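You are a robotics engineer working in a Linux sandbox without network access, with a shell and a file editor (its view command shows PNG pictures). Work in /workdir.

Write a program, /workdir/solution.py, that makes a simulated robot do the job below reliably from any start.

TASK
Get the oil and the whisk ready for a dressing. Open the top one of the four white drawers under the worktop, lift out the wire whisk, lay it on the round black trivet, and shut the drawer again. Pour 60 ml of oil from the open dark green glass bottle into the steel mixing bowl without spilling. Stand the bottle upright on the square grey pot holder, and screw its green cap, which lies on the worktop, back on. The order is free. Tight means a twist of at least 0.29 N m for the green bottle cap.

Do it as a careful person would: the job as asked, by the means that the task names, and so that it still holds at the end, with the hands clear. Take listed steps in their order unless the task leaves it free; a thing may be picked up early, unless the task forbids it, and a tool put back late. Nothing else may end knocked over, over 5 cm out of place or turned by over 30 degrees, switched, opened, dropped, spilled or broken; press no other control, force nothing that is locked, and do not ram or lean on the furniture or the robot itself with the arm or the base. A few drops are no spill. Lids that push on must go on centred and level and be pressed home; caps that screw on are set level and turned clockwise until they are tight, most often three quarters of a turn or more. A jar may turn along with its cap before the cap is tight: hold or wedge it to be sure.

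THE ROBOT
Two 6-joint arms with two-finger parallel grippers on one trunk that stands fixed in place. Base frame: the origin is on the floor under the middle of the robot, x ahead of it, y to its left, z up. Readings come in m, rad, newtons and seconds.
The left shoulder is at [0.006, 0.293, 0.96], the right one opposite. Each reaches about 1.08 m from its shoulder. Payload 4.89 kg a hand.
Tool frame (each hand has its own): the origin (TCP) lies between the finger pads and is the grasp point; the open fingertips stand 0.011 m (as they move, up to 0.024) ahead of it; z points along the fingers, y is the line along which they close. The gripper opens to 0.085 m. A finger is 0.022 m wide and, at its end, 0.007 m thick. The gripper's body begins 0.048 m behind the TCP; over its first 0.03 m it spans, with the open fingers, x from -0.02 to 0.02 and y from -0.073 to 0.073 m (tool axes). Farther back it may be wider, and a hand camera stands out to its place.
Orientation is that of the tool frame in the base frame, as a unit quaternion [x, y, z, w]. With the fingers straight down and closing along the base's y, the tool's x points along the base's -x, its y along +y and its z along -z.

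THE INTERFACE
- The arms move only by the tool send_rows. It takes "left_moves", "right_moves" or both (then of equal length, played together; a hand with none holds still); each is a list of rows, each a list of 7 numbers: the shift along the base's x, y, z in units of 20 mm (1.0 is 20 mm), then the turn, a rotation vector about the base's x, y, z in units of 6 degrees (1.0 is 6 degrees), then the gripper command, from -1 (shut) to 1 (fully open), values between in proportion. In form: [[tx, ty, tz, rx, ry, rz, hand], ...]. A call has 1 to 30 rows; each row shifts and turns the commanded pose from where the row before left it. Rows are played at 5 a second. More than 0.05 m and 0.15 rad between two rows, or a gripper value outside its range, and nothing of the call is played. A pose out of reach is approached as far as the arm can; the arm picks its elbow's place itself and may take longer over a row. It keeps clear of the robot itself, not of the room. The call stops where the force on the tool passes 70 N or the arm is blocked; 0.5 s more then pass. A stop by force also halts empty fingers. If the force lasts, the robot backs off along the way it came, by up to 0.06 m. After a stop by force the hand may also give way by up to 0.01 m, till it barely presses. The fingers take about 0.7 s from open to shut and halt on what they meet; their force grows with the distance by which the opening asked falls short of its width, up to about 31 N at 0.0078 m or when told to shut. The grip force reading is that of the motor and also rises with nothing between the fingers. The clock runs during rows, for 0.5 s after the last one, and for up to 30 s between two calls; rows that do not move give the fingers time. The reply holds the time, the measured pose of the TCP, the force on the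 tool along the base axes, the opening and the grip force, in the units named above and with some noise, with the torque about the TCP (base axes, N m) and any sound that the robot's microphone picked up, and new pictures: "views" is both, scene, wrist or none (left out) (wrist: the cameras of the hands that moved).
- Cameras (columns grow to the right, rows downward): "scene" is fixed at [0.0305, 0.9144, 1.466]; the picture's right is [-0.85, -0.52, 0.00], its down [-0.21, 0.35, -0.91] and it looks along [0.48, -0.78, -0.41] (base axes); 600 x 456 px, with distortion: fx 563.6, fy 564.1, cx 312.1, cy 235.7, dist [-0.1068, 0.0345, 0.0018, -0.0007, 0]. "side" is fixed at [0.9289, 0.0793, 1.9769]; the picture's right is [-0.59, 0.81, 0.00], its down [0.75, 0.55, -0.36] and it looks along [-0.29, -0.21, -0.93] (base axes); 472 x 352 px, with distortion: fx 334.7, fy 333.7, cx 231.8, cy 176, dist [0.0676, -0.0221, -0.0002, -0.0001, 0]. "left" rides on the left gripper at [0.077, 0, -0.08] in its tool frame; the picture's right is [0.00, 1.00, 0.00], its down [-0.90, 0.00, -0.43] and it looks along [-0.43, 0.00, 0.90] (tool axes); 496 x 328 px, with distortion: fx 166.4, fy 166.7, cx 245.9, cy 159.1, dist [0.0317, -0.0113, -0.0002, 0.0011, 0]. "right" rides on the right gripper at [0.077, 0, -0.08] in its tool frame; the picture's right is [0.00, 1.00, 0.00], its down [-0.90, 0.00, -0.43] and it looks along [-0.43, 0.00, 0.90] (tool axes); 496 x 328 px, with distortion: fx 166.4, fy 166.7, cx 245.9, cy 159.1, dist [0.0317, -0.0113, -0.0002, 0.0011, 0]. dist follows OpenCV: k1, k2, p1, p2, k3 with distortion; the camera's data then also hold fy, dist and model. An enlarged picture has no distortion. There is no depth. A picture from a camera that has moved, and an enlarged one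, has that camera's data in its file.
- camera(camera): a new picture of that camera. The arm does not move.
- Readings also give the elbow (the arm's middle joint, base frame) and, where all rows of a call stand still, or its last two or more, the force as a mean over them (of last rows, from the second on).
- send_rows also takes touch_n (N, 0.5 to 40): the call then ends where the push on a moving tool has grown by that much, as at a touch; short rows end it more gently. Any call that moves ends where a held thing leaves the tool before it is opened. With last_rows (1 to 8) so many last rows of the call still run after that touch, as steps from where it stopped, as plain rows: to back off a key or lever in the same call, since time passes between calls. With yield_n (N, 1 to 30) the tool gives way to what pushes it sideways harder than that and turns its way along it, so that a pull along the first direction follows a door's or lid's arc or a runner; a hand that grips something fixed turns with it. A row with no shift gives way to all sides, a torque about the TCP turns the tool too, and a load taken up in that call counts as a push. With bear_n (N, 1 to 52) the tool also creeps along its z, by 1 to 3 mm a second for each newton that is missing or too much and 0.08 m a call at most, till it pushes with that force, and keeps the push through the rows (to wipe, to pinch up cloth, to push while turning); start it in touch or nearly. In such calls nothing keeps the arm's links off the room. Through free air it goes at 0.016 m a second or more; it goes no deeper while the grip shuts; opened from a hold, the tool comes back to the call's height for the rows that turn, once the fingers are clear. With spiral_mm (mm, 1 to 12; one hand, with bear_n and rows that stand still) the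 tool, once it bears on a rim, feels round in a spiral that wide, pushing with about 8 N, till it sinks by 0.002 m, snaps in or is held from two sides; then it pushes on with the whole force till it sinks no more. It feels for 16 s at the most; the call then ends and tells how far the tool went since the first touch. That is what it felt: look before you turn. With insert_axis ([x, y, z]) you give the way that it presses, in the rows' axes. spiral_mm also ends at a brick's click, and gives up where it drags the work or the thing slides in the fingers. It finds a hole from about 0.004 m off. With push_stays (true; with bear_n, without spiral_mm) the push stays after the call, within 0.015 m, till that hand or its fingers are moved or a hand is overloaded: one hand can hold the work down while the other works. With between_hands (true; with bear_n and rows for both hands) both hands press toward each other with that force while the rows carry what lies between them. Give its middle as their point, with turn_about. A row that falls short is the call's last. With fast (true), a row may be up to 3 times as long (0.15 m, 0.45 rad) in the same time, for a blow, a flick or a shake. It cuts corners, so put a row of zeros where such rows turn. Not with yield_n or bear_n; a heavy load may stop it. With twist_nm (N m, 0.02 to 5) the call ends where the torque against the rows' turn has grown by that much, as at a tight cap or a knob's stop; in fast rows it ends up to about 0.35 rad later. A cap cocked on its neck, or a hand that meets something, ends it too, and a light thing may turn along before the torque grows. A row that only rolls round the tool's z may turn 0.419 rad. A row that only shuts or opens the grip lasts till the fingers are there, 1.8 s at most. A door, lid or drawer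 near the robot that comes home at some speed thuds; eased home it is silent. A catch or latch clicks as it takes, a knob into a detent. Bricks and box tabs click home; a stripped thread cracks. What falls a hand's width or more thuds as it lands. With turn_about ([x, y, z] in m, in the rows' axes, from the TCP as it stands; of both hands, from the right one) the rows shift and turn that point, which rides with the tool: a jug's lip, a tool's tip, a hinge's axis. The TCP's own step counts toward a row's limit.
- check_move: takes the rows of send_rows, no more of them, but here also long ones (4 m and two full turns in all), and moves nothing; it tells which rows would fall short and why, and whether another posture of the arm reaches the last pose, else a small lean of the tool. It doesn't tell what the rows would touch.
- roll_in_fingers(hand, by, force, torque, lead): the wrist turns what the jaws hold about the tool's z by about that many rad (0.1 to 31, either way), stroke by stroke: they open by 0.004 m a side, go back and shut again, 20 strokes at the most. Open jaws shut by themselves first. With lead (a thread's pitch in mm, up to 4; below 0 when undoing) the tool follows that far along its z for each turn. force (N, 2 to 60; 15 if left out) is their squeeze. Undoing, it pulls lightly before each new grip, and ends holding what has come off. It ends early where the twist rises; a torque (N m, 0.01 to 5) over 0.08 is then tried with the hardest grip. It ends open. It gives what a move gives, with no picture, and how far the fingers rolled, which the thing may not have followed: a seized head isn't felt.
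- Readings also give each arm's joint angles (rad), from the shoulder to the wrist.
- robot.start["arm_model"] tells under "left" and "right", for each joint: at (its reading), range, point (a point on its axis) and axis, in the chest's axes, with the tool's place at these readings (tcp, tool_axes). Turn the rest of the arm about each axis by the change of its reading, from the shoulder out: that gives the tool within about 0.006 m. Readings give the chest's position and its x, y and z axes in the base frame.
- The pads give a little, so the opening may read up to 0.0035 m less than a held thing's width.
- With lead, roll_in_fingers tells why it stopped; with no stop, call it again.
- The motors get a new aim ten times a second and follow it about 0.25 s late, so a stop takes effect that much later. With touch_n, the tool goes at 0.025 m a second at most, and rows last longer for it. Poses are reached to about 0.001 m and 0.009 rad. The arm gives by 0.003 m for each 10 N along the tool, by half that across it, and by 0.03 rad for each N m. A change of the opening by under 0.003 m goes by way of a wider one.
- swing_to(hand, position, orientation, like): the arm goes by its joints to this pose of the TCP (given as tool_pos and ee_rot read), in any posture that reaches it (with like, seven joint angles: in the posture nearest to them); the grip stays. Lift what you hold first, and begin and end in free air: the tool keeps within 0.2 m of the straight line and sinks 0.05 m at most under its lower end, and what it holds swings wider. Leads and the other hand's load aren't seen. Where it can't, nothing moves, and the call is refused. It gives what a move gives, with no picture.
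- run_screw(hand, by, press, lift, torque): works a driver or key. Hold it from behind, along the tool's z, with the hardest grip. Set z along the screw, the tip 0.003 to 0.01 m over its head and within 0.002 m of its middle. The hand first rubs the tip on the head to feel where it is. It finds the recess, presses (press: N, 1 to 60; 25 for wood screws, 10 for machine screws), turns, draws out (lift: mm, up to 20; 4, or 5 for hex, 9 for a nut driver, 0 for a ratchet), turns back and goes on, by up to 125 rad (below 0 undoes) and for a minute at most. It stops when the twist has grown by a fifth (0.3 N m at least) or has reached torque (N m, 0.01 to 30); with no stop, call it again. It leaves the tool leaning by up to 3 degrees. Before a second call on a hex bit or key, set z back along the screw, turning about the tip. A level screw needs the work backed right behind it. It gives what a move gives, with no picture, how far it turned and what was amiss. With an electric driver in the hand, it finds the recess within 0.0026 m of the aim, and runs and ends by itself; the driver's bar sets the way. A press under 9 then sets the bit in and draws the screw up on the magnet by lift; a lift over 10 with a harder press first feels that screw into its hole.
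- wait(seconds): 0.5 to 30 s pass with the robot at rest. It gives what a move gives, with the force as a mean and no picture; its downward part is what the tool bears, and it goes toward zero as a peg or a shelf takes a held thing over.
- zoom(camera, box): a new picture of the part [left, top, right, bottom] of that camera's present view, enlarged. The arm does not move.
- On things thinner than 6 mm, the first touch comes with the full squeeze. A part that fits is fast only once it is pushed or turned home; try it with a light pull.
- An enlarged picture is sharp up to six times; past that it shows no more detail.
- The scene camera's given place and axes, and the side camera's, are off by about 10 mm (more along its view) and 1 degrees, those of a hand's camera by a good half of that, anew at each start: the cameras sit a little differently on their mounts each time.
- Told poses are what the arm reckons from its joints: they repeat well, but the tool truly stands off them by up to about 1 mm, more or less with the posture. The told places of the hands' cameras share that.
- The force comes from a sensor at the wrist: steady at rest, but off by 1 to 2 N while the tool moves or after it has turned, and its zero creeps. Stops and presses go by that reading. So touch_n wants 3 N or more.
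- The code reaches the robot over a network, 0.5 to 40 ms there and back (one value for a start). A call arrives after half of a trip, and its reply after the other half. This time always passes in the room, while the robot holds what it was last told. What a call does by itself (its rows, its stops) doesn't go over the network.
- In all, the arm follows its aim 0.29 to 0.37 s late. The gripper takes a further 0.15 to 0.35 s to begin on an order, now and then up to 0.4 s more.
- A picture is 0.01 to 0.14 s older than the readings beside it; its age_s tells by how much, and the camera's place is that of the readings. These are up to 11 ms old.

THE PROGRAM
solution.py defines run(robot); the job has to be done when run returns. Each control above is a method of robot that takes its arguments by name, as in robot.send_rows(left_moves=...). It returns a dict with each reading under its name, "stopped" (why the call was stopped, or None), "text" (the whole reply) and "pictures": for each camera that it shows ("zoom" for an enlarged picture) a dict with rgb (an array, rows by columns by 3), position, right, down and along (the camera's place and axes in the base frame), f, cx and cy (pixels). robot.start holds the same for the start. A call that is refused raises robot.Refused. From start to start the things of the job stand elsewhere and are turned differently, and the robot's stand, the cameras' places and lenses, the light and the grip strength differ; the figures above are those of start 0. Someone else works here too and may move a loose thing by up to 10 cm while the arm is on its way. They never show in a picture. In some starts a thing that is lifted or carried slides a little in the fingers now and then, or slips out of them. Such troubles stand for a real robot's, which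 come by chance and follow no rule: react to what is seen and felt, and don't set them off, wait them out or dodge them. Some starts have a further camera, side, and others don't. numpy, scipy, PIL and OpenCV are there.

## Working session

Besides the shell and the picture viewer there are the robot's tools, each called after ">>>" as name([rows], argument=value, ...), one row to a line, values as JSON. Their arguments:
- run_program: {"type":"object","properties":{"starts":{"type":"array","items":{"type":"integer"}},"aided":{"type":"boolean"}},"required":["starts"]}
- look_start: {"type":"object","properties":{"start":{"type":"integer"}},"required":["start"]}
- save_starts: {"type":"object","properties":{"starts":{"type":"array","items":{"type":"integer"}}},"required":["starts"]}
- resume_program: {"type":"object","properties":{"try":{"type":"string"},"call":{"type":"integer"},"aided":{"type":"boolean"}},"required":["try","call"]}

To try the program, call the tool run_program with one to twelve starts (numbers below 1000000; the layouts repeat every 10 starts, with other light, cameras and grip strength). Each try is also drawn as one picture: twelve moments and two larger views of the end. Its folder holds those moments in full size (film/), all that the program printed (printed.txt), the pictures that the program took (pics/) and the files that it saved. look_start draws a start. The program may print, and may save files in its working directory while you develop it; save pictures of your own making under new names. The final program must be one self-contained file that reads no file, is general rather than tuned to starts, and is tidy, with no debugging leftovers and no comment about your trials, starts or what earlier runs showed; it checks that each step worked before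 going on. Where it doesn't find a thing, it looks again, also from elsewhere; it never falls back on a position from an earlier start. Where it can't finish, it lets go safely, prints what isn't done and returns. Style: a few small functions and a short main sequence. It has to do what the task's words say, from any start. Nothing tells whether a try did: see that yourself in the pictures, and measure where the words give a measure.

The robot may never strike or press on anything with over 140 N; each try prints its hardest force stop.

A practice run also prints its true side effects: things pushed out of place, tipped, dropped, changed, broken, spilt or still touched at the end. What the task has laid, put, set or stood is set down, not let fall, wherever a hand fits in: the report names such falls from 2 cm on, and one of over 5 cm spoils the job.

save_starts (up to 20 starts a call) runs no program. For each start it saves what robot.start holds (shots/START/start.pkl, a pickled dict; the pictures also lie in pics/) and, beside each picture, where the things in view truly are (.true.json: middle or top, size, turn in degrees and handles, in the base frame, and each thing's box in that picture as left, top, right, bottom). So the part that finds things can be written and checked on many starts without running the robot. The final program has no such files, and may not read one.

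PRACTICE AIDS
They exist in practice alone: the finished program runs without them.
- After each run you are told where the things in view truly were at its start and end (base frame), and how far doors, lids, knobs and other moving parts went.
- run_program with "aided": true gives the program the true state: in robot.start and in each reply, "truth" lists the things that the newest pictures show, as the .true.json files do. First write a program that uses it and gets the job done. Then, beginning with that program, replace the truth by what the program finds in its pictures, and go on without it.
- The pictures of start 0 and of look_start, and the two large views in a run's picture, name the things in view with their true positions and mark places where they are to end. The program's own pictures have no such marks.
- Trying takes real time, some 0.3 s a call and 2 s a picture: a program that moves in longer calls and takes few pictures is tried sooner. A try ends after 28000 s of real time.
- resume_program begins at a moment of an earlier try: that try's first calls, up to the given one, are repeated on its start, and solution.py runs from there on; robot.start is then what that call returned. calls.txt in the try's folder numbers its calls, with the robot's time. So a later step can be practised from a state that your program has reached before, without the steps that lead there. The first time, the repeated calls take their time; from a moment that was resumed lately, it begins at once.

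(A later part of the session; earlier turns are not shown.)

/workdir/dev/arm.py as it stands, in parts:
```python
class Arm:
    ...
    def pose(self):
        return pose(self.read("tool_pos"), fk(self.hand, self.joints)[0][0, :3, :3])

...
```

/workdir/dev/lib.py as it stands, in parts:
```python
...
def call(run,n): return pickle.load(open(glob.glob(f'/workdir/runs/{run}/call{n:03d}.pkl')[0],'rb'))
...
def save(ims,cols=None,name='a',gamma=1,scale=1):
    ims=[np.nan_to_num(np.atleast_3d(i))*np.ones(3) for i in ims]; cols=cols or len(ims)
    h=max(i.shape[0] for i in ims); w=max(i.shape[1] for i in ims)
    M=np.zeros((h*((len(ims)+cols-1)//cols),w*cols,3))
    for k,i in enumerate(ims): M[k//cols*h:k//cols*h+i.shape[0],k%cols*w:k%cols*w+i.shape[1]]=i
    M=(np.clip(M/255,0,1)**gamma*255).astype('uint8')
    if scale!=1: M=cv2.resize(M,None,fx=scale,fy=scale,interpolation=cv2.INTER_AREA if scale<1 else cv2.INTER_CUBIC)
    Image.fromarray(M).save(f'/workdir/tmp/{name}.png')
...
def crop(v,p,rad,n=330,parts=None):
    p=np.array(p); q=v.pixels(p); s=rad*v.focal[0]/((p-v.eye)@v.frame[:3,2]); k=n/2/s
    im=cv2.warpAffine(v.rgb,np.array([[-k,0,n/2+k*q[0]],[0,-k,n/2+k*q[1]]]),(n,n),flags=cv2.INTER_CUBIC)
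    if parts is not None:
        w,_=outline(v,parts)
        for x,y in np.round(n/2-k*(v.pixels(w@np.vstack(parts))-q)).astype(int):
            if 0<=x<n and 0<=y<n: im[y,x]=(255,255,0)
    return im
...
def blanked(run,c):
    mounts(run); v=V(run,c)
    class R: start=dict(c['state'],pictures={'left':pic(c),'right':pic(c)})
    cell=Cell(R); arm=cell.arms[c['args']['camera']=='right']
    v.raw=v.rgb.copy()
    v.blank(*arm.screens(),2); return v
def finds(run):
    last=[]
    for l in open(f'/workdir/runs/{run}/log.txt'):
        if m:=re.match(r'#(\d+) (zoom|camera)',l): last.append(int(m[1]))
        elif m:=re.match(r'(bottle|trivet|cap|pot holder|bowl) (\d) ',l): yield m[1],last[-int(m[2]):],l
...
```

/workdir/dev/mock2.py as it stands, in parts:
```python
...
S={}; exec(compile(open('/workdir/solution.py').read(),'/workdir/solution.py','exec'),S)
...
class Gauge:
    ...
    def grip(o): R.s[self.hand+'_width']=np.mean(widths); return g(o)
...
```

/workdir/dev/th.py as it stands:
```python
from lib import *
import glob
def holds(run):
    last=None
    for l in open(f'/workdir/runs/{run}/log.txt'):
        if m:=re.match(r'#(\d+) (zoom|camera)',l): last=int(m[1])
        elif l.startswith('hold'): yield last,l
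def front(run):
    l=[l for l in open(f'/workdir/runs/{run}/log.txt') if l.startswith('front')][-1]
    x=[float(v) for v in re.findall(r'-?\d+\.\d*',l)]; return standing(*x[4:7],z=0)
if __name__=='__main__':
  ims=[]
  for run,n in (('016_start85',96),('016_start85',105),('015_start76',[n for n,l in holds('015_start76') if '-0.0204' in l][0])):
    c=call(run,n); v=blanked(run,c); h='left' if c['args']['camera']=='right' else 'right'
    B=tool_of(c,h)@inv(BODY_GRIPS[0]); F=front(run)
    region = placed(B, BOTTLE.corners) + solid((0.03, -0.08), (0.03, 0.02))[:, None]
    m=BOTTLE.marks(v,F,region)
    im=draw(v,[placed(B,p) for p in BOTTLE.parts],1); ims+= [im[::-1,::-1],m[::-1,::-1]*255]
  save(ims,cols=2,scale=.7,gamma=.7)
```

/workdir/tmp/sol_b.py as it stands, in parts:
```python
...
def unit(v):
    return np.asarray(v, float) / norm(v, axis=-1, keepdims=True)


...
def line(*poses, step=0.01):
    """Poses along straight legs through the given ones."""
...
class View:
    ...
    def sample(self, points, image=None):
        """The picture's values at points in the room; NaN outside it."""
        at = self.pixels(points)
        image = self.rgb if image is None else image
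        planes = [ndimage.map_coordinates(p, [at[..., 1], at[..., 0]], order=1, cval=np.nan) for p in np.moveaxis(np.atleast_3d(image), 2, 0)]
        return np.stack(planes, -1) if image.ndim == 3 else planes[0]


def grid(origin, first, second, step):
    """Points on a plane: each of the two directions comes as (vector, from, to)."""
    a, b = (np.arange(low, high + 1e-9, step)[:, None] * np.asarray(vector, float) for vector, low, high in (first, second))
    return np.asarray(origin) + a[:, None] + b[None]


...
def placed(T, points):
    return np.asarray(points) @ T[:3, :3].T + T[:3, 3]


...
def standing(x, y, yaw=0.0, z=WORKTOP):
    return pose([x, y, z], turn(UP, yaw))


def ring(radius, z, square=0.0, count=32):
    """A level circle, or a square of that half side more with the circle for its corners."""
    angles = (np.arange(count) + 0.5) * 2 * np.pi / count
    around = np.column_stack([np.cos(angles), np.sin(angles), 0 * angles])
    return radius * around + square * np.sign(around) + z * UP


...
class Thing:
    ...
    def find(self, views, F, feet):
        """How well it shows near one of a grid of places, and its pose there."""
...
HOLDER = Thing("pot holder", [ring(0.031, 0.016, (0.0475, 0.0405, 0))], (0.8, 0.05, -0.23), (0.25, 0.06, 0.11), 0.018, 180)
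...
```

>>> run_program(starts=[100,101,102,103,104,105,106,107,108,109,115,119])

```text
start 100: the program ran to its end; ended at 348 s after 269 calls; force stops 0; side effects: none; picture: runs/018_start100/film.png
truly, at the start (base frame, m): top worktop drawer middle [0.828, -0.329, 0.746], slid to 0.0 (shut 0.0, open 0.475); trivet middle [0.66, -0.381, 0.879], turned -46.0 degrees; olive oil bottle middle [0.932, 0.04, 1.016], turned 148.0 degrees; steel mixing bowl middle [1.065, -0.307, 0.922], turned -49.0 degrees; pot holder middle [0.814, -0.15, 0.876], turned -142.0 degrees
truly, at the end (base frame, m): top worktop drawer middle [0.828, -0.329, 0.746], slid to 0.0 (shut 0.0, open 0.475); whisk middle [0.643, -0.381, 0.913], turned 179.0 degrees; trivet middle [0.66, -0.381, 0.879], turned -46.0 degrees; olive oil bottle middle [0.806, -0.131, 1.026], turned 92.0 degrees; steel mixing bowl middle [1.065, -0.307, 0.922], turned -49.0 degrees; pot holder middle [0.815, -0.151, 0.876], turned -142.0 degrees
truly, parts that move: top worktop drawer slides from 0 (shut) to 475 (open) mm: 0 at the start, 0 to 418 on the way, 0 at the end; second worktop drawer slides from 0 (shut) to 475 (open) mm: 0 at the start, 0 to 0 on the way, 0 at the end; third worktop drawer slides from 0 (shut) to 475 (open) mm: 0 at the start, 0 to 0 on the way, 0 at the end; oven temperature dial turns from 0 (shut) to 280 (open) degrees: 0 at the start, 0 to 0 on the way, 0 at the end; oven timer dial turns from 0 (shut) to 300 (open) degrees: 0 at the start, 0 to 0 on the way, 0 at the end
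Done.

start 101: the program ran to its end; ended at 345 s after 293 calls; force stops 0; side effects: none; picture: runs/018_start101/film.png
truly, at the start (base frame, m): top worktop drawer middle [0.965, 0.192, 0.746], slid to 0.0 (shut 0.0, open 0.475); trivet middle [0.96, 0.023, 0.879], turned 140.0 degrees; olive oil bottle middle [0.68, 0.435, 1.016], turned 96.0 degrees; steel mixing bowl middle [0.901, 0.386, 0.922], turned 136.0 degrees; pot holder middle [0.777, 0.15, 0.876], turned -44.0 degrees
truly, at the end (base frame, m): top worktop drawer middle [0.965, 0.192, 0.746], slid to 0.0 (shut 0.0, open 0.475); whisk middle [0.97, 0.023, 0.913], turned -11.0 degrees; trivet middle [0.96, 0.023, 0.879], turned 140.0 degrees; olive oil bottle middle [0.764, 0.133, 1.026], turned 100.0 degrees; steel mixing bowl middle [0.901, 0.386, 0.922], turned 136.0 degrees; pot holder middle [0.779, 0.151, 0.876], turned -44.0 degrees; green bottle cap middle [0.761, 0.133, 1.165], turned 30.0 degrees
truly, parts that move: top worktop drawer slides from 0 (shut) to 475 (open) mm: 0 at the start, 0 to 458.1 on the way, 0 at the end; second worktop drawer slides from 0 (shut) to 475 (open) mm: 0 at the start, 0 to 0 on the way, 0 at the end; oven temperature dial turns from 0 (shut) to 280 (open) degrees: 0 at the start, 0 to 0 on the way, 0 at the end; third worktop drawer slides from 0 (shut) to 475 (open) mm: 0 at the start, 0 to 0 on the way, 0 at the end; oven timer dial turns from 0 (shut) to 300 (open) degrees: 0 at the start, 0 to 0 on the way, 0 at the end
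Done.

start 102: the program ran to its end; ended at 615 s after 542 calls; force stops 0; side effects: olive oil/cap on the floor; picture: runs/018_start102/film.png
truly, at the start (base frame, m): top worktop drawer middle [0.918, -0.247, 0.746], slid to 0.0 (shut 0.0, open 0.475); trivet middle [0.799, -0.339, 0.879], turned 3.0 degrees; olive oil bottle middle [0.881, 0.206, 1.016], turned 70.0 degrees; steel mixing bowl middle [1.02, -0.05, 0.922], turned -90.0 degrees; pot holder middle [0.8, -0.13, 0.876], turned -90.0 degrees
truly, at the end (base frame, m): top worktop drawer middle [0.918, -0.247, 0.746], slid to -0.0 (shut 0.0, open 0.475); whisk middle [0.807, -0.327, 0.913], turned 39.0 degrees; trivet middle [0.799, -0.339, 0.879], turned 3.0 degrees; olive oil bottle middle [0.778, -0.132, 1.026], turned 3.0 degrees; steel mixing bowl middle [1.02, -0.05, 0.922], turned -90.0 degrees; pot holder middle [0.8, -0.13, 0.876], turned -90.0 degrees
truly, parts that move: top worktop drawer slides from 0 (shut) to 475 (open) mm: 0 at the start, 0 to 464.3 on the way, -0 at the end; second worktop drawer slides from 0 (shut) to 475 (open) mm: 0 at the start, 0 to 0 on the way, 0 at the end; oven temperature dial turns from 0 (shut) to 280 (open) degrees: 0 at the start, 0 to 0 on the way, 0 at the end; third worktop drawer slides from 0 (shut) to 475 (open) mm: 0 at the start, 0 to 0 on the way, 0 at the end; oven timer dial turns from 0 (shut) to 300 (open) degrees: 0 at the start, 0 to 0 on the way, 0 at the end; kitchen scale tare button slides from 0 (shut) to 2 (open) mm: -0 at the start, -0 to -0 on the way, -0 at the end
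cap_bottle: the cap slipped out of the right hand
cap_bottle: the cap isn't to be seen
cap_bottle: the cap isn't to be seen
cap_bottle: the cap isn't to be seen
cap_bottle: the cap isn't to be seen
Not done: cap screwed tight

start 103: the program ran to its end; ended at 386 s after 308 calls; force stops 0; side effects: none; picture: runs/018_start103/film.png
truly, at the start (base frame, m): top worktop drawer middle [0.93, 0.157, 0.746], slid to 0.0 (shut 0.0, open 0.475); trivet middle [0.927, -0.041, 0.879], turned 50.0 degrees; olive oil bottle middle [0.478, 0.333, 1.016], turned -53.0 degrees; steel mixing bowl middle [0.969, 0.401, 0.922], turned -46.0 degrees; pot holder middle [0.734, 0.12, 0.876], turned 45.0 degrees
truly, at the end (base frame, m): top worktop drawer middle [0.93, 0.157, 0.746], slid to 0.0 (shut 0.0, open 0.475); whisk middle [0.95, -0.041, 0.913], turned 0.0 degrees; trivet middle [0.927, -0.041, 0.879], turned 50.0 degrees; olive oil bottle middle [0.736, 0.101, 1.026], turned -34.0 degrees; steel mixing bowl middle [0.969, 0.401, 0.922], turned -46.0 degrees; pot holder middle [0.735, 0.121, 0.876], turned 45.0 degrees; green bottle cap middle [0.735, 0.098, 1.164], turned 79.0 degrees
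truly, parts that move: top worktop drawer slides from 0 (shut) to 475 (open) mm: 0 at the start, 0 to 457.6 on the way, 0 at the end; second worktop drawer slides from 0 (shut) to 475 (open) mm: 0 at the start, 0 to 0 on the way, 0 at the end; oven temperature dial turns from 0 (shut) to 280 (open) degrees: 0 at the start, 0 to 0 on the way, 0 at the end; third worktop drawer slides from 0 (shut) to 475 (open) mm: 0 at the start, 0 to 0 on the way, 0 at the end; oven timer dial turns from 0 (shut) to 300 (open) degrees: 0 at the start, 0 to 0 on the way, 0 at the end; kitchen scale tare button slides from 0 (shut) to 2 (open) mm: -0 at the start, -0 to -0 on the way, -0 at the end; dial turns from 0 (shut) to 355 (open) degrees: 0 at the start, 0 to 0 on the way, 0 at the end
move_whisk: the whisk slipped out of the right hand
Done.

start 104: the program ran to its end; ended at 347 s after 267 calls; force stops 0; side effects: none; picture: runs/018_start104/film.png
truly, at the start (base frame, m): top worktop drawer middle [0.895, 0.262, 0.746], slid to 0.0 (shut 0.0, open 0.475); trivet middle [0.874, 0.078, 0.879], turned -46.0 degrees; olive oil bottle middle [0.503, 0.556, 1.016], turned 28.0 degrees; steel mixing bowl middle [0.87, 0.52, 0.922], turned 45.0 degrees; pot holder middle [0.728, 0.261, 0.876], turned -45.0 degrees; green bottle cap middle [0.594, 0.325, 0.881], turned -45.0 degrees
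truly, at the end (base frame, m): top worktop drawer middle [0.895, 0.262, 0.746], slid to 0.0 (shut 0.0, open 0.475); whisk middle [0.888, 0.077, 0.913], turned -11.0 degrees; trivet middle [0.874, 0.078, 0.879], turned -46.0 degrees; olive oil bottle middle [0.714, 0.243, 1.026], turned -2.0 degrees; steel mixing bowl middle [0.87, 0.52, 0.922], turned 45.0 degrees; pot holder middle [0.729, 0.261, 0.876], turned -45.0 degrees; green bottle cap middle [0.711, 0.243, 1.165], turned 49.0 degrees
truly, parts that move: top worktop drawer slides from 0 (shut) to 475 (open) mm: 0 at the start, 0 to 459.6 on the way, 0 at the end; second worktop drawer slides from 0 (shut) to 475 (open) mm: 0 at the start, 0 to 0 on the way, 0 at the end; oven temperature dial turns from 0 (shut) to 280 (open) degrees: 0 at the start, 0 to 0 on the way, 0 at the end; third worktop drawer slides from 0 (shut) to 475 (open) mm: 0 at the start, 0 to 0 on the way, 0 at the end; oven timer dial turns from 0 (shut) to 300 (open) degrees: 0 at the start, 0 to 0 on the way, 0 at the end; kitchen scale tare button slides from 0 (shut) to 2 (open) mm: -0 at the start, -0 to -0 on the way, -0 at the end
Done.

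start 105: the program ran to its end; ended at 364 s after 270 calls; force stops 0; side effects: none; picture: runs/018_start105/film.png
truly, at the start (base frame, m): top worktop drawer middle [0.895, 0.192, 0.746], slid to 0.0 (shut 0.0, open 0.475); trivet middle [0.928, -0.02, 0.879], turned -50.0 degrees; olive oil bottle middle [0.488, 0.374, 1.016], turned 16.0 degrees; steel mixing bowl middle [0.876, 0.413, 0.922], turned -25.0 degrees; pot holder middle [0.741, 0.129, 0.876], turned 159.0 degrees; green bottle cap middle [0.594, 0.255, 0.881], turned -45.0 degrees
truly, at the end (base frame, m): top worktop drawer middle [0.895, 0.192, 0.746], slid to -0.0 (shut 0.0, open 0.475); whisk middle [0.928, -0.008, 0.913], turned 70.0 degrees; trivet middle [0.928, -0.02, 0.879], turned -50.0 degrees; olive oil bottle middle [0.741, 0.129, 1.026], turned 9.0 degrees; steel mixing bowl middle [0.876, 0.413, 0.922], turned -25.0 degrees; pot holder middle [0.74, 0.129, 0.876], turned 159.0 degrees; green bottle cap middle [0.743, 0.129, 1.165], turned -49.0 degrees
truly, parts that move: top worktop drawer slides from 0 (shut) to 475 (open) mm: 0 at the start, 0 to 457.4 on the way, -0 at the end; second worktop drawer slides from 0 (shut) to 475 (open) mm: 0 at the start, 0 to 0 on the way, 0 at the end; oven temperature dial turns from 0 (shut) to 280 (open) degrees: 0 at the start, 0 to 0 on the way, 0 at the end; third worktop drawer slides from 0 (shut) to 475 (open) mm: 0 at the start, 0 to 0 on the way, 0 at the end; oven timer dial turns from 0 (shut) to 300 (open) degrees: 0 at the start, 0 to 0 on the way, 0 at the end; kitchen scale tare button slides from 0 (shut) to 2 (open) mm: -0 at the start, -0 to -0 on the way, -0 at the end; dial turns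 from 0 (shut) to 355 (open) degrees: 0 at the start, 0 to 0 on the way, 0 at the end
Done.

start 106: the program ran to its end; ended at 353 s after 265 calls; force stops 0; side effects: none; picture: runs/018_start106/film.png
truly, at the start (base frame, m): top worktop drawer middle [0.93, 0.156, 0.746], slid to 0.0 (shut 0.0, open 0.475); trivet middle [0.972, -0.064, 0.879], turned -49.0 degrees; olive oil bottle middle [0.491, 0.42, 1.016], turned 1.0 degrees; steel mixing bowl middle [0.974, 0.441, 0.922], turned -126.0 degrees; pot holder middle [0.789, 0.093, 0.876], turned 125.0 degrees
truly, at the end (base frame, m): top worktop drawer middle [0.93, 0.156, 0.746], slid to 0.0 (shut 0.0, open 0.475); whisk middle [0.989, -0.058, 0.913], turned 20.0 degrees; trivet middle [0.972, -0.064, 0.879], turned -49.0 degrees; olive oil bottle middle [0.794, 0.085, 1.026], turned 0.0 degrees; steel mixing bowl middle [0.974, 0.441, 0.922], turned -126.0 degrees; pot holder middle [0.788, 0.093, 0.876], turned 125.0 degrees
truly, parts that move: top worktop drawer slides from 0 (shut) to 475 (open) mm: 0 at the start, 0 to 458.3 on the way, 0 at the end; second worktop drawer slides from 0 (shut) to 475 (open) mm: 0 at the start, 0 to 0 on the way, 0 at the end; oven temperature dial turns from 0 (shut) to 280 (open) degrees: 0 at the start, 0 to 0 on the way, 0 at the end; third worktop drawer slides from 0 (shut) to 475 (open) mm: 0 at the start, 0 to 0 on the way, 0 at the end; oven timer dial turns from 0 (shut) to 300 (open) degrees: 0 at the start, 0 to 0 on the way, 0 at the end; kitchen scale tare button slides from 0 (shut) to 2 (open) mm: -0 at the start, -0 to -0 on the way, -0 at the end; dial turns from 0 (shut) to 355 (open) degrees: 0 at the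 start, 0 to 0 on the way, 0 at the end
Done.

start 107: the program ran to its end; ended at 351 s after 265 calls; force stops 0; side effects: none; picture: runs/018_start107/film.png
truly, at the start (base frame, m): top worktop drawer middle [0.965, 0.263, 0.746], slid to 0.0 (shut 0.0, open 0.475); trivet middle [0.989, 0.03, 0.879], turned -130.0 degrees; olive oil bottle middle [0.725, 0.399, 1.016], turned 171.0 degrees; steel mixing bowl middle [0.898, 0.474, 0.922], turned -45.0 degrees; pot holder middle [0.842, 0.195, 0.876], turned -23.0 degrees
truly, at the end (base frame, m): top worktop drawer middle [0.965, 0.263, 0.746], slid to 0.0 (shut 0.0, open 0.475); whisk middle [0.974, 0.024, 0.913], turned -171.0 degrees; trivet middle [0.989, 0.03, 0.879], turned -130.0 degrees; olive oil bottle middle [0.827, 0.171, 1.026], turned 177.0 degrees; steel mixing bowl middle [0.898, 0.474, 0.922], turned -45.0 degrees; pot holder middle [0.843, 0.194, 0.876], turned -23.0 degrees
truly, parts that move: top worktop drawer slides from 0 (shut) to 475 (open) mm: 0 at the start, 0 to 460.3 on the way, 0 at the end; second worktop drawer slides from 0 (shut) to 475 (open) mm: 0 at the start, 0 to 0 on the way, 0 at the end; oven temperature dial turns from 0 (shut) to 280 (open) degrees: 0 at the start, 0 to 0 on the way, 0 at the end; third worktop drawer slides from 0 (shut) to 475 (open) mm: 0 at the start, 0 to 0 on the way, 0 at the end; oven timer dial turns from 0 (shut) to 300 (open) degrees: 0 at the start, 0 to 0 on the way, 0 at the end; kitchen scale tare button slides from 0 (shut) to 2 (open) mm: -0 at the start, -0 to -0 on the way, -0 at the end
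Done.

start 108: the program ran to its end; ended at 325 s after 284 calls; force stops 0; side effects: none; picture: runs/018_start108/film.png
truly, at the start (base frame, m): top worktop drawer middle [0.757, -0.258, 0.746], slid to 0.0 (shut 0.0, open 0.475); trivet middle [0.579, -0.231, 0.879], turned 162.0 degrees; olive oil bottle middle [0.957, 0.04, 1.016], turned 70.0 degrees; steel mixing bowl middle [0.969, -0.24, 0.922], turned 122.0 degrees; pot holder middle [0.756, -0.092, 0.876], turned -135.0 degrees
truly, at the end (base frame, m): top worktop drawer middle [0.757, -0.258, 0.746], slid to 0.0 (shut 0.0, open 0.475); whisk middle [0.579, -0.243, 0.913], turned -99.0 degrees; trivet middle [0.579, -0.231, 0.879], turned 162.0 degrees; olive oil bottle middle [0.748, -0.072, 1.026], turned 80.0 degrees; steel mixing bowl middle [0.969, -0.24, 0.922], turned 122.0 degrees; pot holder middle [0.757, -0.092, 0.876], turned -135.0 degrees; green bottle cap middle [0.748, -0.069, 1.165], turned 22.0 degrees
truly, parts that move: top worktop drawer slides from 0 (shut) to 475 (open) mm: 0 at the start, 0 to 338.6 on the way, 0 at the end; second worktop drawer slides from 0 (shut) to 475 (open) mm: 0 at the start, 0 to 0 on the way, 0 at the end; oven temperature dial turns from 0 (shut) to 280 (open) degrees: 0 at the start, 0 to 0 on the way, 0 at the end; third worktop drawer slides from 0 (shut) to 475 (open) mm: 0 at the start, 0 to 0 on the way, 0 at the end; oven timer dial turns from 0 (shut) to 300 (open) degrees: 0 at the start, 0 to 0 on the way, 0 at the end; kitchen scale tare button slides from 0 (shut) to 2 (open) mm: -0 at the start, -0 to -0 on the way, -0 at the end
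Done.

start 109: the program ran to its end; ended at 363 s after 268 calls; force stops 0; side effects: none; picture: runs/018_start109/film.png
truly, at the start (base frame, m): top worktop drawer middle [0.824, 0.404, 0.746], slid to 0.0 (shut 0.0, open 0.475); trivet middle [0.853, 0.168, 0.879], turned 60.0 degrees; olive oil bottle middle [0.479, 0.695, 1.016], turned -111.0 degrees; steel mixing bowl middle [0.868, 0.701, 0.922], turned -141.0 degrees; pot holder middle [0.641, 0.409, 0.876], turned -43.0 degrees
truly, at the end (base frame, m): top worktop drawer middle [0.824, 0.404, 0.746], slid to 0.0 (shut 0.0, open 0.475); whisk middle [0.845, 0.176, 0.913], turned 119.0 degrees; trivet middle [0.853, 0.168, 0.879], turned 60.0 degrees; olive oil bottle middle [0.626, 0.389, 1.026], turned 176.0 degrees; steel mixing bowl middle [0.868, 0.701, 0.922], turned -141.0 degrees; pot holder middle [0.642, 0.409, 0.876], turned -43.0 degrees; green bottle cap middle [0.624, 0.389, 1.165], turned 40.0 degrees
truly, parts that move: top worktop drawer slides from 0 (shut) to 475 (open) mm: 0 at the start, 0 to 426.7 on the way, 0 at the end; second worktop drawer slides from 0 (shut) to 475 (open) mm: 0 at the start, 0 to 0 on the way, 0 at the end; oven temperature dial turns from 0 (shut) to 280 (open) degrees: 0 at the start, 0 to 0 on the way, 0 at the end; third worktop drawer slides from 0 (shut) to 475 (open) mm: 0 at the start, 0 to 0 on the way, 0 at the end; oven timer dial turns from 0 (shut) to 300 (open) degrees: 0 at the start, 0 to 0 on the way, 0 at the end; kitchen scale tare button slides from 0 (shut) to 2 (open) mm: -0 at the start, -0 to -0 on the way, -0 at the end; dial turns from 0 (shut) to 355 (open) degrees: 0 at the start, 0 to 0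 on the way, 0 at the end
Done.

start 115: the program ran to its end; ended at 361 s after 268 calls; force stops 0; side effects: none; picture: runs/018_start115/film.png
truly, at the start (base frame, m): top worktop drawer middle [0.895, 0.192, 0.746], slid to 0.0 (shut 0.0, open 0.475); trivet middle [0.928, -0.02, 0.879], turned -50.0 degrees; olive oil bottle middle [0.488, 0.374, 1.016], turned 16.0 degrees; steel mixing bowl middle [0.876, 0.413, 0.922], turned -25.0 degrees; pot holder middle [0.741, 0.129, 0.876], turned 159.0 degrees
truly, at the end (base frame, m): top worktop drawer middle [0.895, 0.192, 0.746], slid to -0.0 (shut 0.0, open 0.475); whisk middle [0.941, -0.014, 0.913], turned 19.0 degrees; trivet middle [0.928, -0.02, 0.879], turned -50.0 degrees; olive oil bottle middle [0.744, 0.13, 1.026], turned 8.0 degrees; steel mixing bowl middle [0.876, 0.413, 0.922], turned -25.0 degrees; pot holder middle [0.74, 0.129, 0.876], turned 159.0 degrees; green bottle cap middle [0.747, 0.131, 1.165], turned -4.0 degrees
truly, parts that move: top worktop drawer slides from 0 (shut) to 475 (open) mm: 0 at the start, 0 to 455.3 on the way, -0 at the end; second worktop drawer slides from 0 (shut) to 475 (open) mm: 0 at the start, 0 to 0 on the way, 0 at the end; oven temperature dial turns from 0 (shut) to 280 (open) degrees: 0 at the start, 0 to 0 on the way, 0 at the end; third worktop drawer slides from 0 (shut) to 475 (open) mm: 0 at the start, 0 to 0 on the way, 0 at the end; oven timer dial turns from 0 (shut) to 300 (open) degrees: 0 at the start, 0 to 0 on the way, 0 at the end; kitchen scale tare button slides from 0 (shut) to 2 (open) mm: -0 at the start, -0 to -0 on the way, -0 at the end; dial turns from 0 (shut) to 355 (open) degrees: 0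 at the start, 0 to 0 on the way, 0 at the end
Done.

start 119: the program ran to its end; ended at 334 s after 265 calls; force stops 0; side effects: none; picture: runs/018_start119/film.png
truly, at the start (base frame, m): top worktop drawer middle [0.824, 0.404, 0.746], slid to 0.0 (shut 0.0, open 0.475); trivet middle [0.853, 0.168, 0.879], turned 60.0 degrees; olive oil bottle middle [0.478, 0.695, 1.016], turned -110.0 degrees; steel mixing bowl middle [0.868, 0.702, 0.922], turned -141.0 degrees; pot holder middle [0.641, 0.409, 0.876], turned -43.0 degrees
truly, at the end (base frame, m): top worktop drawer middle [0.824, 0.404, 0.746], slid to 0.0 (shut 0.0, open 0.475); whisk middle [0.848, 0.18, 0.913], turned 110.0 degrees; trivet middle [0.853, 0.168, 0.879], turned 60.0 degrees; olive oil bottle middle [0.631, 0.393, 1.026], turned 176.0 degrees; steel mixing bowl middle [0.868, 0.702, 0.922], turned -141.0 degrees; pot holder middle [0.643, 0.41, 0.876], turned -43.0 degrees; green bottle cap middle [0.628, 0.393, 1.165], turned 40.0 degrees
truly, parts that move: top worktop drawer slides from 0 (shut) to 475 (open) mm: 0 at the start, 0 to 428.1 on the way, 0 at the end; second worktop drawer slides from 0 (shut) to 475 (open) mm: 0 at the start, 0 to 0 on the way, 0 at the end; oven temperature dial turns from 0 (shut) to 280 (open) degrees: 0 at the start, 0 to 0 on the way, 0 at the end; third worktop drawer slides from 0 (shut) to 475 (open) mm: 0 at the start, 0 to 0 on the way, 0 at the end; oven timer dial turns from 0 (shut) to 300 (open) degrees: 0 at the start, 0 to 0 on the way, 0 at the end; kitchen scale tare button slides from 0 (shut) to 2 (open) mm: -0 at the start, -0 to -0 on the way, -0 at the end
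Done.
```

```bash
cd /workdir/runs; grep -n -B14 -A6 -m1 "TROUBLE" 018_start102/log.txt | cut -c1-260; cd ../dev; ./pl 018_start10{0,1,2,3,4,5,6,7,8,9} 018_start11{5,9} | sed 's/[0-9.]*mm //g' | awk '{printf "%s %s %s ... ", $1,$2,$3; for(i=NF-23;i<=NF;i++) printf "%s ",$i; print ""}'
```

```text
337-plan pitch 70 off 2
338-#213 286.1 send r 17 [0.744, 0.0132, 0.9583] [-0.2, 4.3, 2.0] [-0.49, 0.11, -0.17] 0.0851 
339-#214 zoom left [183  55 285 122]
340-#215 zoom right [ 38   0 452 274]
341-cap 2 0.35 0.65 [0.7495 0.01   0.0958] 0.24
342-#216 zoom left [157   0 496 223]
343-#217 camera right []
344-#218 zoom left [183  56 285 123]
345-#219 zoom right [ 41   0 450 269]
346-cap 2 0.36 0.66 [ 0.7494  0.0102 -0.1372] 0.23
347-#220 290.4 send r 14 [0.7448, 0.0124, 0.8965] [0.3, 0.1, -0.2] [-0.02, 0.01, -0.01] 0.0552 
348-#221 292.6 send r 1 [0.7448, 0.0124, 0.8965] [0.5, -0.1, 0.2] [0.02, 0.06, -0.01] 0.0332 
349-#222 294.3 send r 5 [0.7446, 0.0124, 0.948] [0.6, -0.1, -0.6] [0.0, 0.08, -0.02] 0.0332 
350-#223 300.3 send r 30 [0.761, -0.0666, 1.2847] [-0.3, 3.1, 0.4] [-0.44, 0.03, -0.1] 0.0 stopped in row 26 (right hand): the held thing left the tool; the commanded pose is now the measured one heard: thud, thud stopped in row 26 (right hand): the held thing
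351:TROUBLE the cap slipped out of the right hand
352-#224 301.4 send l 2 [0.42, 0.3002, 1.36] [0.3, 1.1, -1.5] [-0.22, -0.04, -0.15] 0.0851 
353-#225 304.3 send r 11 [0.4211, -0.2994, 1.3592] [0.3, 2.6, 0.8] [-0.31, 0.16, -0.18] 0.0 
354-#226 306.3 send r 1 [0.4207, -0.2995, 1.3595] [0.5, 2.5, 0.4] [-0.3, 0.15, -0.17] 0.0851 
355-===== cap_bottle
356-#227 zoom left [132  78 288 181]
357-#228 zoom right [140  43 340 175]
018_start100 n79 c0.76 ... |12s 57 @88.5 |13s 57 @88.7 |14s 57 @88.8 |15s 56 @88.9 |16s 57 @89.2 |17s 60 @89.2 |21s 61 |21s 62 |21s 62 
018_start101 n139 c0.82 ... |10s 53 @91.9 |11s 53 @92.0 |12s 55 @92.2 |12s 56 @92.2 |13s 57 @92.2 |14s 60 @92.3 |19s 60 |19s 60 |19s 60 
018_start102 n160 c0.68 ... |6s 39 @88.7 |7s 42 @88.8 |8s 43 @88.8 |9s 48 @89.0 |10s 53 @88.8 |11s 60 @88.7 |15s 60 |15s 60 |15s 60 
018_start103 n155 c0.74 ... |26s 55 @88.3 |27s 55 @88.4 |28s 55 @88.6 |29s 55 @88.7 |30s 55 @88.8 |30s 58 @89.0 |35s 57 |35s 57 |35s 57 
018_start104 n148 c0.75 ... |9s 52 @88.9 |10s 54 @88.7 |10s 56 @88.7 |11s 54 @88.7 |12s 54 @89.0 |13s 57 @89.1 |18s 57 |18s 57 |18s 57 
018_start105 n201 c0.81 ... |7s 44 @89.3 |8s 49 @89.2 |9s 52 @89.0 |10s 53 @88.9 |11s 56 @89.0 |12s 59 @88.9 |16s 60 |16s 60 |16s 60 
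018_start106 n144 c0.80 ... |8s 48 @89.0 |9s 53 @89.0 |10s 53 @88.8 |11s 55 @88.9 |12s 57 @88.9 |13s 59 @88.9 |17s 60 |17s 60 |17s 60 
018_start107 n100 c0.80 ... |7s 52 @89.1 |8s 55 @89.0 |9s 56 @88.9 |10s 57 @89.0 |11s 57 @89.0 |12s 60 @89.2 |16s 60 |16s 60 |16s 60 
018_start108 n87 c0.85 ... |10s 49 @90.8 |11s 54 @90.7 |12s 55 @90.4 |13s 57 @90.5 |14s 57 @90.5 |14s 59 @90.6 |19s 58 |19s 58 |19s 59 
018_start109 n104 c0.80 ... |10s 48 @89.6 |11s 51 @89.6 |12s 53 @89.5 |13s 53 @89.5 |14s 56 @89.7 |15s 58 @89.6 |19s 61 |19s 61 |19s 60 
018_start115 n151 c0.81 ... |7s 53 @88.2 |8s 52 @88.0 |9s 52 @88.3 |10s 53 @88.4 |11s 54 @88.5 |12s 57 @88.5 |16s 55 |16s 56 |16s 56 
018_start119 n104 c0.81 ... |10s 52 @89.4 |11s 55 @89.0 |12s 52 @88.9 |12s 55 @89.2 |13s 55 @89.1 |14s 58 @89.2 |18s 61 |18s 61 |18s 62 
```

```bash
cd /workdir/runs; grep -B3 "slipped" 0*/log.txt | grep -v "^--" | cut -c1-200 | sed 's/\/log.txt//' | tail -48
```

```text
011_start36-#59 62.6 send r 12 [0.5771, -0.1156, 0.7565] [-0.1, -0.1, -0.3] [0.01, -0.01, 0.0] 0.0445 
011_start36-#60 64.7 send r 1 [0.5771, -0.1156, 0.7566] [0.2, 0.1, -0.2] [-0.02, 0.0, 0.01] 0.02 
011_start36-#61 67.1 send r 15 [0.5809, -0.1128, 0.8554] [0.8, 0.0, -0.7] [-0.02, 0.09, -0.02] 0.0 stopped in row 10 (right hand): the held thing left the tool; the commanded pose is now the m
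011_start36:TROUBLE the whisk slipped out of the right hand
011_start36-#79 105.0 send r 15 [0.5839, -0.1089, 0.9478] [-0.5, 0.6, -1.2] [-0.09, -0.06, 0.0] 0.02 
011_start36-plan lay the whisk on the trivet 0.0051 []
011_start36-#80 109.1 send r 30 [0.7302, -0.075, 0.962] [1.1, 1.2, 0.1] [-0.14, 0.18, -0.06] 0.0 stopped in row 18 (right hand): the held thing left the tool; the commanded pose is now the mea
011_start36:TROUBLE the whisk slipped out of the right hand
012_start43-#56 57.9 send r 12 [0.6789, -0.1143, 0.756] [-0.1, 0.0, 0.4] [0.0, -0.05, -0.02] 0.044 
012_start43-#57 59.1 send r 1 [0.6788, -0.1145, 0.7564] [-0.5, 0.1, 0.3] [-0.06, -0.09, -0.01] 0.02 
012_start43-#58 61.4 send r 15 [0.6795, -0.1143, 0.8536] [-0.1, -0.2, 0.1] [0.0, -0.03, -0.02] 0.0 stopped in row 10 (right hand): the held thing left the tool; the commanded pose is now the m
012_start43:TROUBLE the whisk slipped out of the right hand
012_start47-#201 227.4 send l 1 [0.6632, 0.3334, 0.8975] [-0.2, 0.5, 0.4] [-0.06, -0.03, 0.05] 0.0331 
012_start47-#202 229.1 send l 5 [0.6627, 0.3333, 0.9474] [-0.5, 0.5, 0.0] [-0.07, -0.06, 0.01] 0.0331 
012_start47-#203 231.9 send l 30 [0.8051, 0.3477, 1.0889] [-0.2, 1.1, -0.2] [-0.15, -0.04, -0.05] 0.0 stopped in row 11 (left hand): the held thing left the tool; the commanded pose is now the
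012_start47:TROUBLE the cap slipped out of the left hand
015_start76-#56 61.6 send r 12 [0.5804, -0.1148, 0.7571] [0.4, -0.2, 0.5] [0.04, 0.04, -0.02] 0.0439 
015_start76-#57 63.1 send r 1 [0.5804, -0.1148, 0.7572] [-0.3, 0.0, 0.6] [0.0, -0.01, -0.01] 0.02 
015_start76-#58 65.8 send r 15 [0.5802, -0.1149, 0.8699] [1.0, 0.1, 0.5] [0.0, 0.12, -0.04] 0.0 stopped in row 11 (right hand): the held thing left the tool; the commanded pose is now the meas
015_start76:TROUBLE the whisk slipped out of the right hand
016_start71-#56 57.4 send l 12 [0.6054, -0.1492, 0.7565] [0.1, 0.0, -0.4] [0.0, 0.01, -0.01] 0.0445 
016_start71-#57 58.8 send l 1 [0.6055, -0.1492, 0.7566] [0.1, -0.4, -0.3] [0.05, -0.02, 0.01] 0.0201 
016_start71-#58 61.0 send l 15 [0.606, -0.1495, 0.8393] [0.6, -0.5, -0.9] [0.07, 0.05, 0.02] 0.0 stopped in row 9 (left hand): the held thing left the tool; the commanded pose is now the measu
016_start71:TROUBLE the whisk slipped out of the left hand
016_start82-#65 89.3 send r 20 [0.5529, -0.2706, 0.9465] [0.1, -0.3, -1.6] [0.04, -0.03, 0.0] 0.02 
016_start82-plan lay the whisk on the trivet 0.0106 []
016_start82-#66 91.8 send r 30 [0.6059, -0.2771, 0.9566] [0.8, -0.2, -0.6] [0.05, 0.1, -0.02] 0.0 stopped in row 10 (right hand): the held thing left the tool; the commanded pose is now the me
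016_start82:TROUBLE the whisk slipped out of the right hand
016_start84-#60 74.8 send l 12 [0.5562, 0.035, 0.7555] [0.0, -0.2, 0.0] [0.04, 0.0, 0.0] 0.0439 
016_start84-#61 76.8 send l 1 [0.5561, 0.035, 0.7556] [-0.2, -0.2, 0.2] [0.05, -0.03, 0.0] 0.0199 
016_start84-#62 80.7 send l 18 [0.5219, 0.0013, 0.9082] [-0.1, 0.1, -0.9] [-0.01, -0.02, 0.01] 0.0 stopped in row 17 (left hand): the held thing left the tool; the commanded pose is now the me
016_start84:TROUBLE the whisk slipped out of the left hand
018_start102-#221 292.6 send r 1 [0.7448, 0.0124, 0.8965] [0.5, -0.1, 0.2] [0.02, 0.06, -0.01] 0.0332 
018_start102-#222 294.3 send r 5 [0.7446, 0.0124, 0.948] [0.6, -0.1, -0.6] [0.0, 0.08, -0.02] 0.0332 
018_start102-#223 300.3 send r 30 [0.761, -0.0666, 1.2847] [-0.3, 3.1, 0.4] [-0.44, 0.03, -0.1] 0.0 stopped in row 26 (right hand): the held thing left the tool; the commanded pose is now the 
018_start102:TROUBLE the cap slipped out of the right hand
018_start103-#56 57.1 send r 12 [0.6795, -0.1098, 0.7555] [0.5, 0.3, 0.1] [-0.04, 0.05, 0.02] 0.0444 
018_start103-#57 58.5 send r 1 [0.6798, -0.1103, 0.7556] [0.1, 0.2, 0.0] [-0.02, -0.04, 0.0] 0.0199 
018_start103-#58 61.1 send r 15 [0.679, -0.1099, 0.8647] [0.5, -0.1, 0.3] [0.03, 0.05, 0.0] 0.0 stopped in row 11 (right hand): the held thing left the tool; the commanded pose is now the meas
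018_start103:TROUBLE the whisk slipped out of the right hand
```

```bash
cd /workdir/dev; cat stubs.py; cat > stubs.py <<'E'
_wb=S['whisk_beds']
def wb(cell,arm,grip):
    L=list(_wb(cell,arm,grip))
    if arm.held and os.environ.get('WB'):
        print(arm.hand,grip.round(2)); print([(round(np.degrees(S['yaw_of'](np.linalg.inv(cell.front)@W))),round(float(s),4)) for s,W in L if s>0])
        for t in cell.places: print(t.name,(np.linalg.inv(cell.front)@cell.places[t])[:2,3])
    return L
S['whisk_beds']=wb
E
WB=1 timeout 40 python3 mock2.py 2045 | head -12; grep "plan lay" ../runs/018*/log.txt | cut -c9-
```

```text
if len(sys.argv)>2: exec(open('/workdir/dev/'+sys.argv[2]).read())
018_start100/log.txt:plan lay the whisk on the trivet 0.012 []
018_start101/log.txt:plan lay the whisk on the trivet 0.0063 []
018_start102/log.txt:plan lay the whisk on the trivet 0.0093 []
018_start103/log.txt:plan lay the whisk on the trivet 0.0069 []
018_start104/log.txt:plan lay the whisk on the trivet 0.0107 []
018_start105/log.txt:plan lay the whisk on the trivet 0.0062 []
018_start106/log.txt:plan lay the whisk on the trivet 0.0058 []
018_start107/log.txt:plan lay the whisk on the trivet 0.0031 []
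018_start108/log.txt:plan lay the whisk on the trivet 0.0099 []
018_start109/log.txt:plan lay the whisk on the trivet 0.0116 []
018_start115/log.txt:plan lay the whisk on the trivet 0.0065 []
018_start119/log.txt:plan lay the whisk on the trivet 0.0115 []
```

```bash
cd /workdir/dev; WB=1 timeout 40 python3 -u mock2.py 2045 | head -12
```

```text
moved pot holder 0.1 0.07
left [[ 0.97 -0.   -0.26 -0.04]
 [-0.   -1.    0.   -0.  ]
 [-0.26  0.   -0.97  0.03]
 [ 0.    0.    0.    1.  ]]
[(105, 0.0007), (115, 0.0008)]
pot holder [0.1049 0.0732]
bottle [0.2149 0.3859]
bowl [0.4895 0.1296]
trivet [ 0.1342 -0.1209]
cap [0.078 0.257]
cap_bottle: the left arm finds no clear wayTraceback (most recent call last):
  File "/workdir/solution.py", line 1446, in attempt
    step(cell)
    ~~~~^^^^^^
  File "/workdir/solution.py", line 1383, in cap_bottle
    stand_bottle(cell)
    ~~~~~~~~~~~~^^^^^^
  File "/workdir/solution.py", line 1286, in stand_bottle
    put_bottle(cell, cell.holder("bottle") or take_bottle(cell, cell.arms, BODY_GRIPS), lambda B: max(map(score_of, cap_plans(B, picks)), default=0))
    ~~~~~~~~~~^^^^^^^^^^^^^^^^^^^^^^^^^^^^^^^^^^^^^^^^^^^^^^^^^^^^^^^^^^^^^^^^^^^^^^^^^^^^^^^^^^^^^^^^^^^^^^^^^^^^^^^^^^^^^^^^^^^^^^^^^^^^^^^^^^^^^^^
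  File "/workdir/solution.py", line 1138, in put_bottle
    arm.go(moved(B @ arm.hold, 0.05 * UP), upright=True)
    ~~~~~~^^^^^^^^^^^^^^^^^^^^^^^^^^^^^^^^^^^^^^^^^^^^^^
  File "/workdir/solution.py", line 647, in go
    raise NoWay(f"the {self.hand} arm finds no clear way")
NoWay: the left arm finds no clear way

During handling of the above exception, another exception occurred:

Traceback (most recent call last):
  File "/workdir/dev/mock2.py", line 69, in <module>
    t=time.time(); S['run'](R); print(i,'sim',round(R.s['time_s']),'cpu',round(time.time()-t))
                   ~~~~~~~~^^^
  File "/workdir/solution.py", line 1461, in run
    "cap screwed tight": seen and attempt(cell, cap_bottle),
                                  ~~~~~~~^^^^^^^^^^^^^^^^^^
  File "/workdir/solution.py", line 1450, in attempt
    print(f"{step.__name__}: {trouble}")
    ~~~~~^^^^^^^^^^^^^^^^^^^^^^^^^^^^^^^
BrokenPipeError: [Errno 32] Broken pipe
```

```bash
cd /workdir; python3 -c "
from PIL import Image
im=Image.open('runs/018_start107/film.png'); print(im.size)
w,h=im.size
im.crop((0,int(h*0.55),w,h)).save('tmp/a.png')"; ls runs/018_start107/film
```

```text
(1280, 1000)
00_0s.png
01_20s.png
02_50s.png
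03_72s.png
04_92s.png
05_117s.png
06_151s.png
07_177s.png
08_210s.png
09_249s.png
10_312s.png
11_351s.png
```

View /workdir/tmp/a.png

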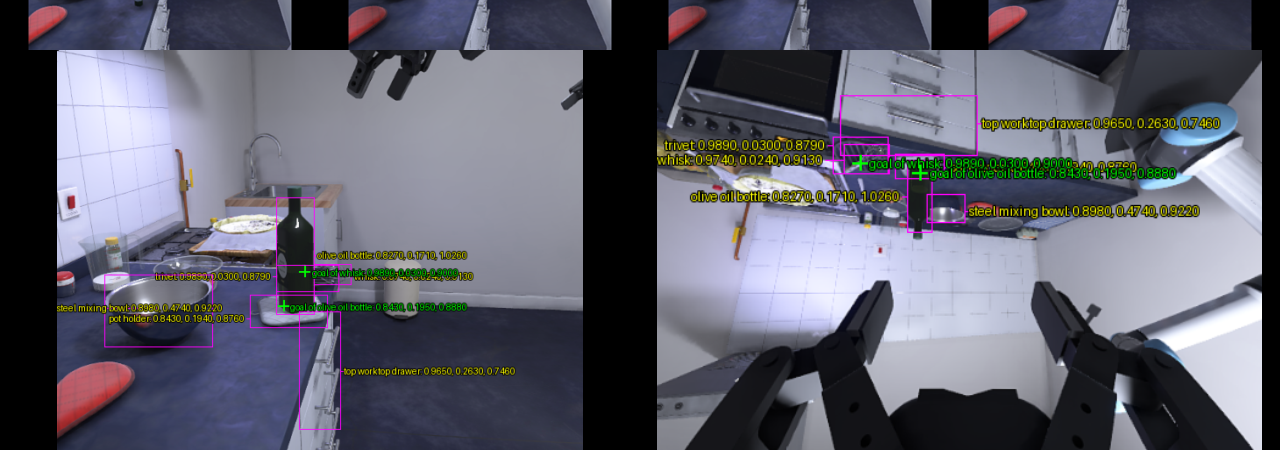

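```bash
cd /workdir/dev; cat > t.py <<'E'
from th import *
TRUE={100:(.814,-.15,-142),101:(.777,.15,-44),102:(.8,-.13,-90),103:(.734,.12,45),104:(.728,.261,-45),105:(.741,.129,159),106:(.789,.093,125),107:(.842,.195,-23),108:(.756,-.092,-135),109:(.641,.409,-43)}
if __name__=='__main__':
  ims=[]
  for s,(x,y,yaw) in TRUE.items():
    run=f'018_start{s}'; H=standing(x,y,np.radians(yaw),0.88)
    L=[(ns,l) for name,ns,l in finds(run) if name=='pot holder']
    est=[placed(inv(H),[*[float(v) for v in re.findall(r'-?\d+\.\d*',l)][2:4],.88])[:2]*1000 for ns,l in L]
    print(s,*np.round(est))
    v=blanked(run,call(run,L[0][0][0 if y>0.1 else -1]))
    im=v.sample(placed(H,grid([0,0,0],([0,-1,0],-.12,.12),([1,0,0],-.12,.12),.001)))
    im[118:123,118:123]=(0,255,0); e=est[0].astype(int); im[118-e[1]:123-e[1],118+e[0]:123+e[0]]=(255,0,0)
    d=unit(placed(inv(H),v.eye)[:2]); cv2.line(im,(120+int(90*d[0]),120-int(90*d[1])),(120+int(119*d[0]),120-int(119*d[1])),(255,255,0),2)
    ims.append(im)
  save(ims,cols=5,gamma=1)
E
cp t.py tp.py; python3 t.py
```

```text
100 [  2. -20.] [  3. -20.] [  3. -19.] [  3. -20.]
101 [ -3. -21.] [-562.  484.] [ -3. -21.] [  2. -20.] [  2. -20.]
102 [ -4. -17.] [ -4. -16.] [  3. -20.] [  3. -20.]
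103 [ -8. -14.] [ 590. -170.] [ -8. -14.] [ -8. -14.] [-10. -14.] [ -9. -14.]
104 [  3. -21.] [ -1. -21.] [  4. -22.] [  4. -21.]
105 [ 4. -2.] [ 4. -2.] [ 5. -2.] [ 4. -2.]
106 [-4. -1.] [-4. -1.] [-4. -1.] [-4. -1.]
107 [ -4. -25.] [-415.  640.] [ -4. -25.] [ -4. -25.] [ -4. -24.]
108 [ -1. -21.] [ -1. -21.] [ -1. -21.] [ -2. -21.]
109 [ -2. -18.] [ -2. -19.] [  5. -24.] [  5. -23.]
```

View /workdir/tmp/a.png

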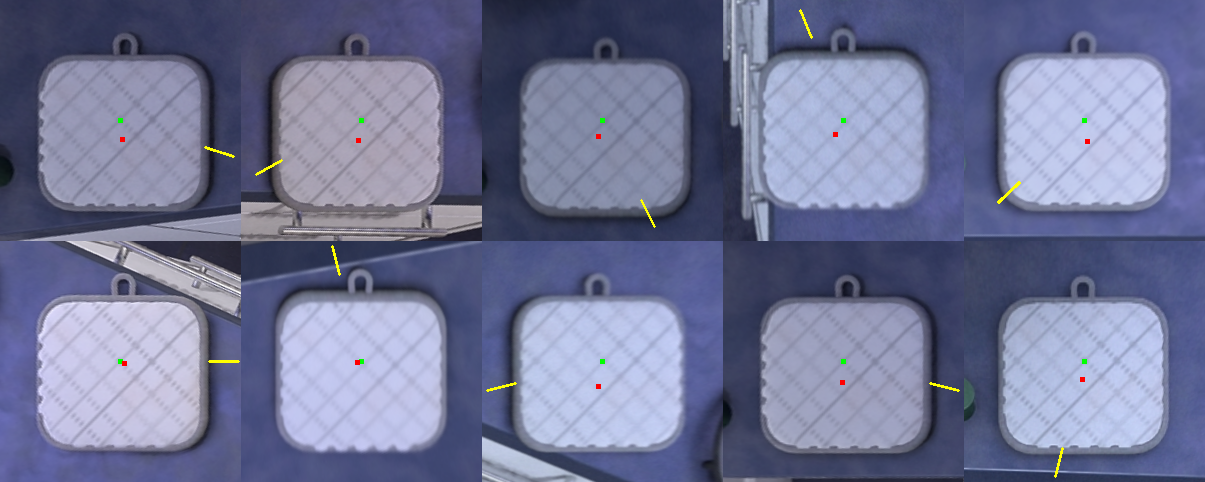

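```bash
cd /workdir/dev; cat > t.py <<'E'
from tp import *
for z,hx,hy in ((0.016,.0475,.0405),(0.0105,.0475,.0405),(0.0085,.0475,.0405),(0.0105,.049,.041))[int(sys.argv[1])::2]:
  HOLDER.parts=[ring(0.031, z, (hx, hy, 0))]; HOLDER.corners=HOLDER.parts[0]; E=[]
  for s,(x,y,yaw) in TRUE.items():
    run=f'018_start{s}'; H=standing(x,y,np.radians(yaw),0.87)@pose([0,-0.012,0]); F=front(run)
    L=[(ns,l) for name,ns,l in finds(run) if name=='pot holder']
    for ns,l in (L[0],L[-1]):
        vs=[blanked(run,call(run,n)) for n in ns]
        q,P=HOLDER.find(vs,F,grid(H[:3,3],(F[:3,0],-.05,.05),(F[:3,1],-.05,.05),.005))
        d=(P-H)[:2,3]; E.append([q,*(d@F[:2,:2]*1000)])
  E=np.array(E); print(z,hx,E.mean(0).round(2),E.std(0).round(2),E.min(0).round(2),E.max(0).round(2))
E
python3 t.py 0 & python3 t.py 1; wait
```

```text
0.016 0.0475 [ 0.51 -8.95 -0.1 ] [0.06 2.8  2.5 ] [  0.39 -13.4   -4.43] [ 0.63 -1.7   6.24]
0.0085 0.0475 [ 0.54  0.03 -0.26] [0.09 1.72 1.02] [ 0.37 -2.1  -2.52] [0.7  4.29 1.14]
0.0105 0.0475 [ 0.56 -2.04 -0.07] [0.06 1.91 1.05] [ 0.47 -4.56 -2.39] [0.7  1.64 2.63]
0.0105 0.049 [ 0.56 -1.65  0.34] [0.06 2.08 0.8 ] [ 0.46 -4.45 -1.24] [0.68 2.75 1.88]
```

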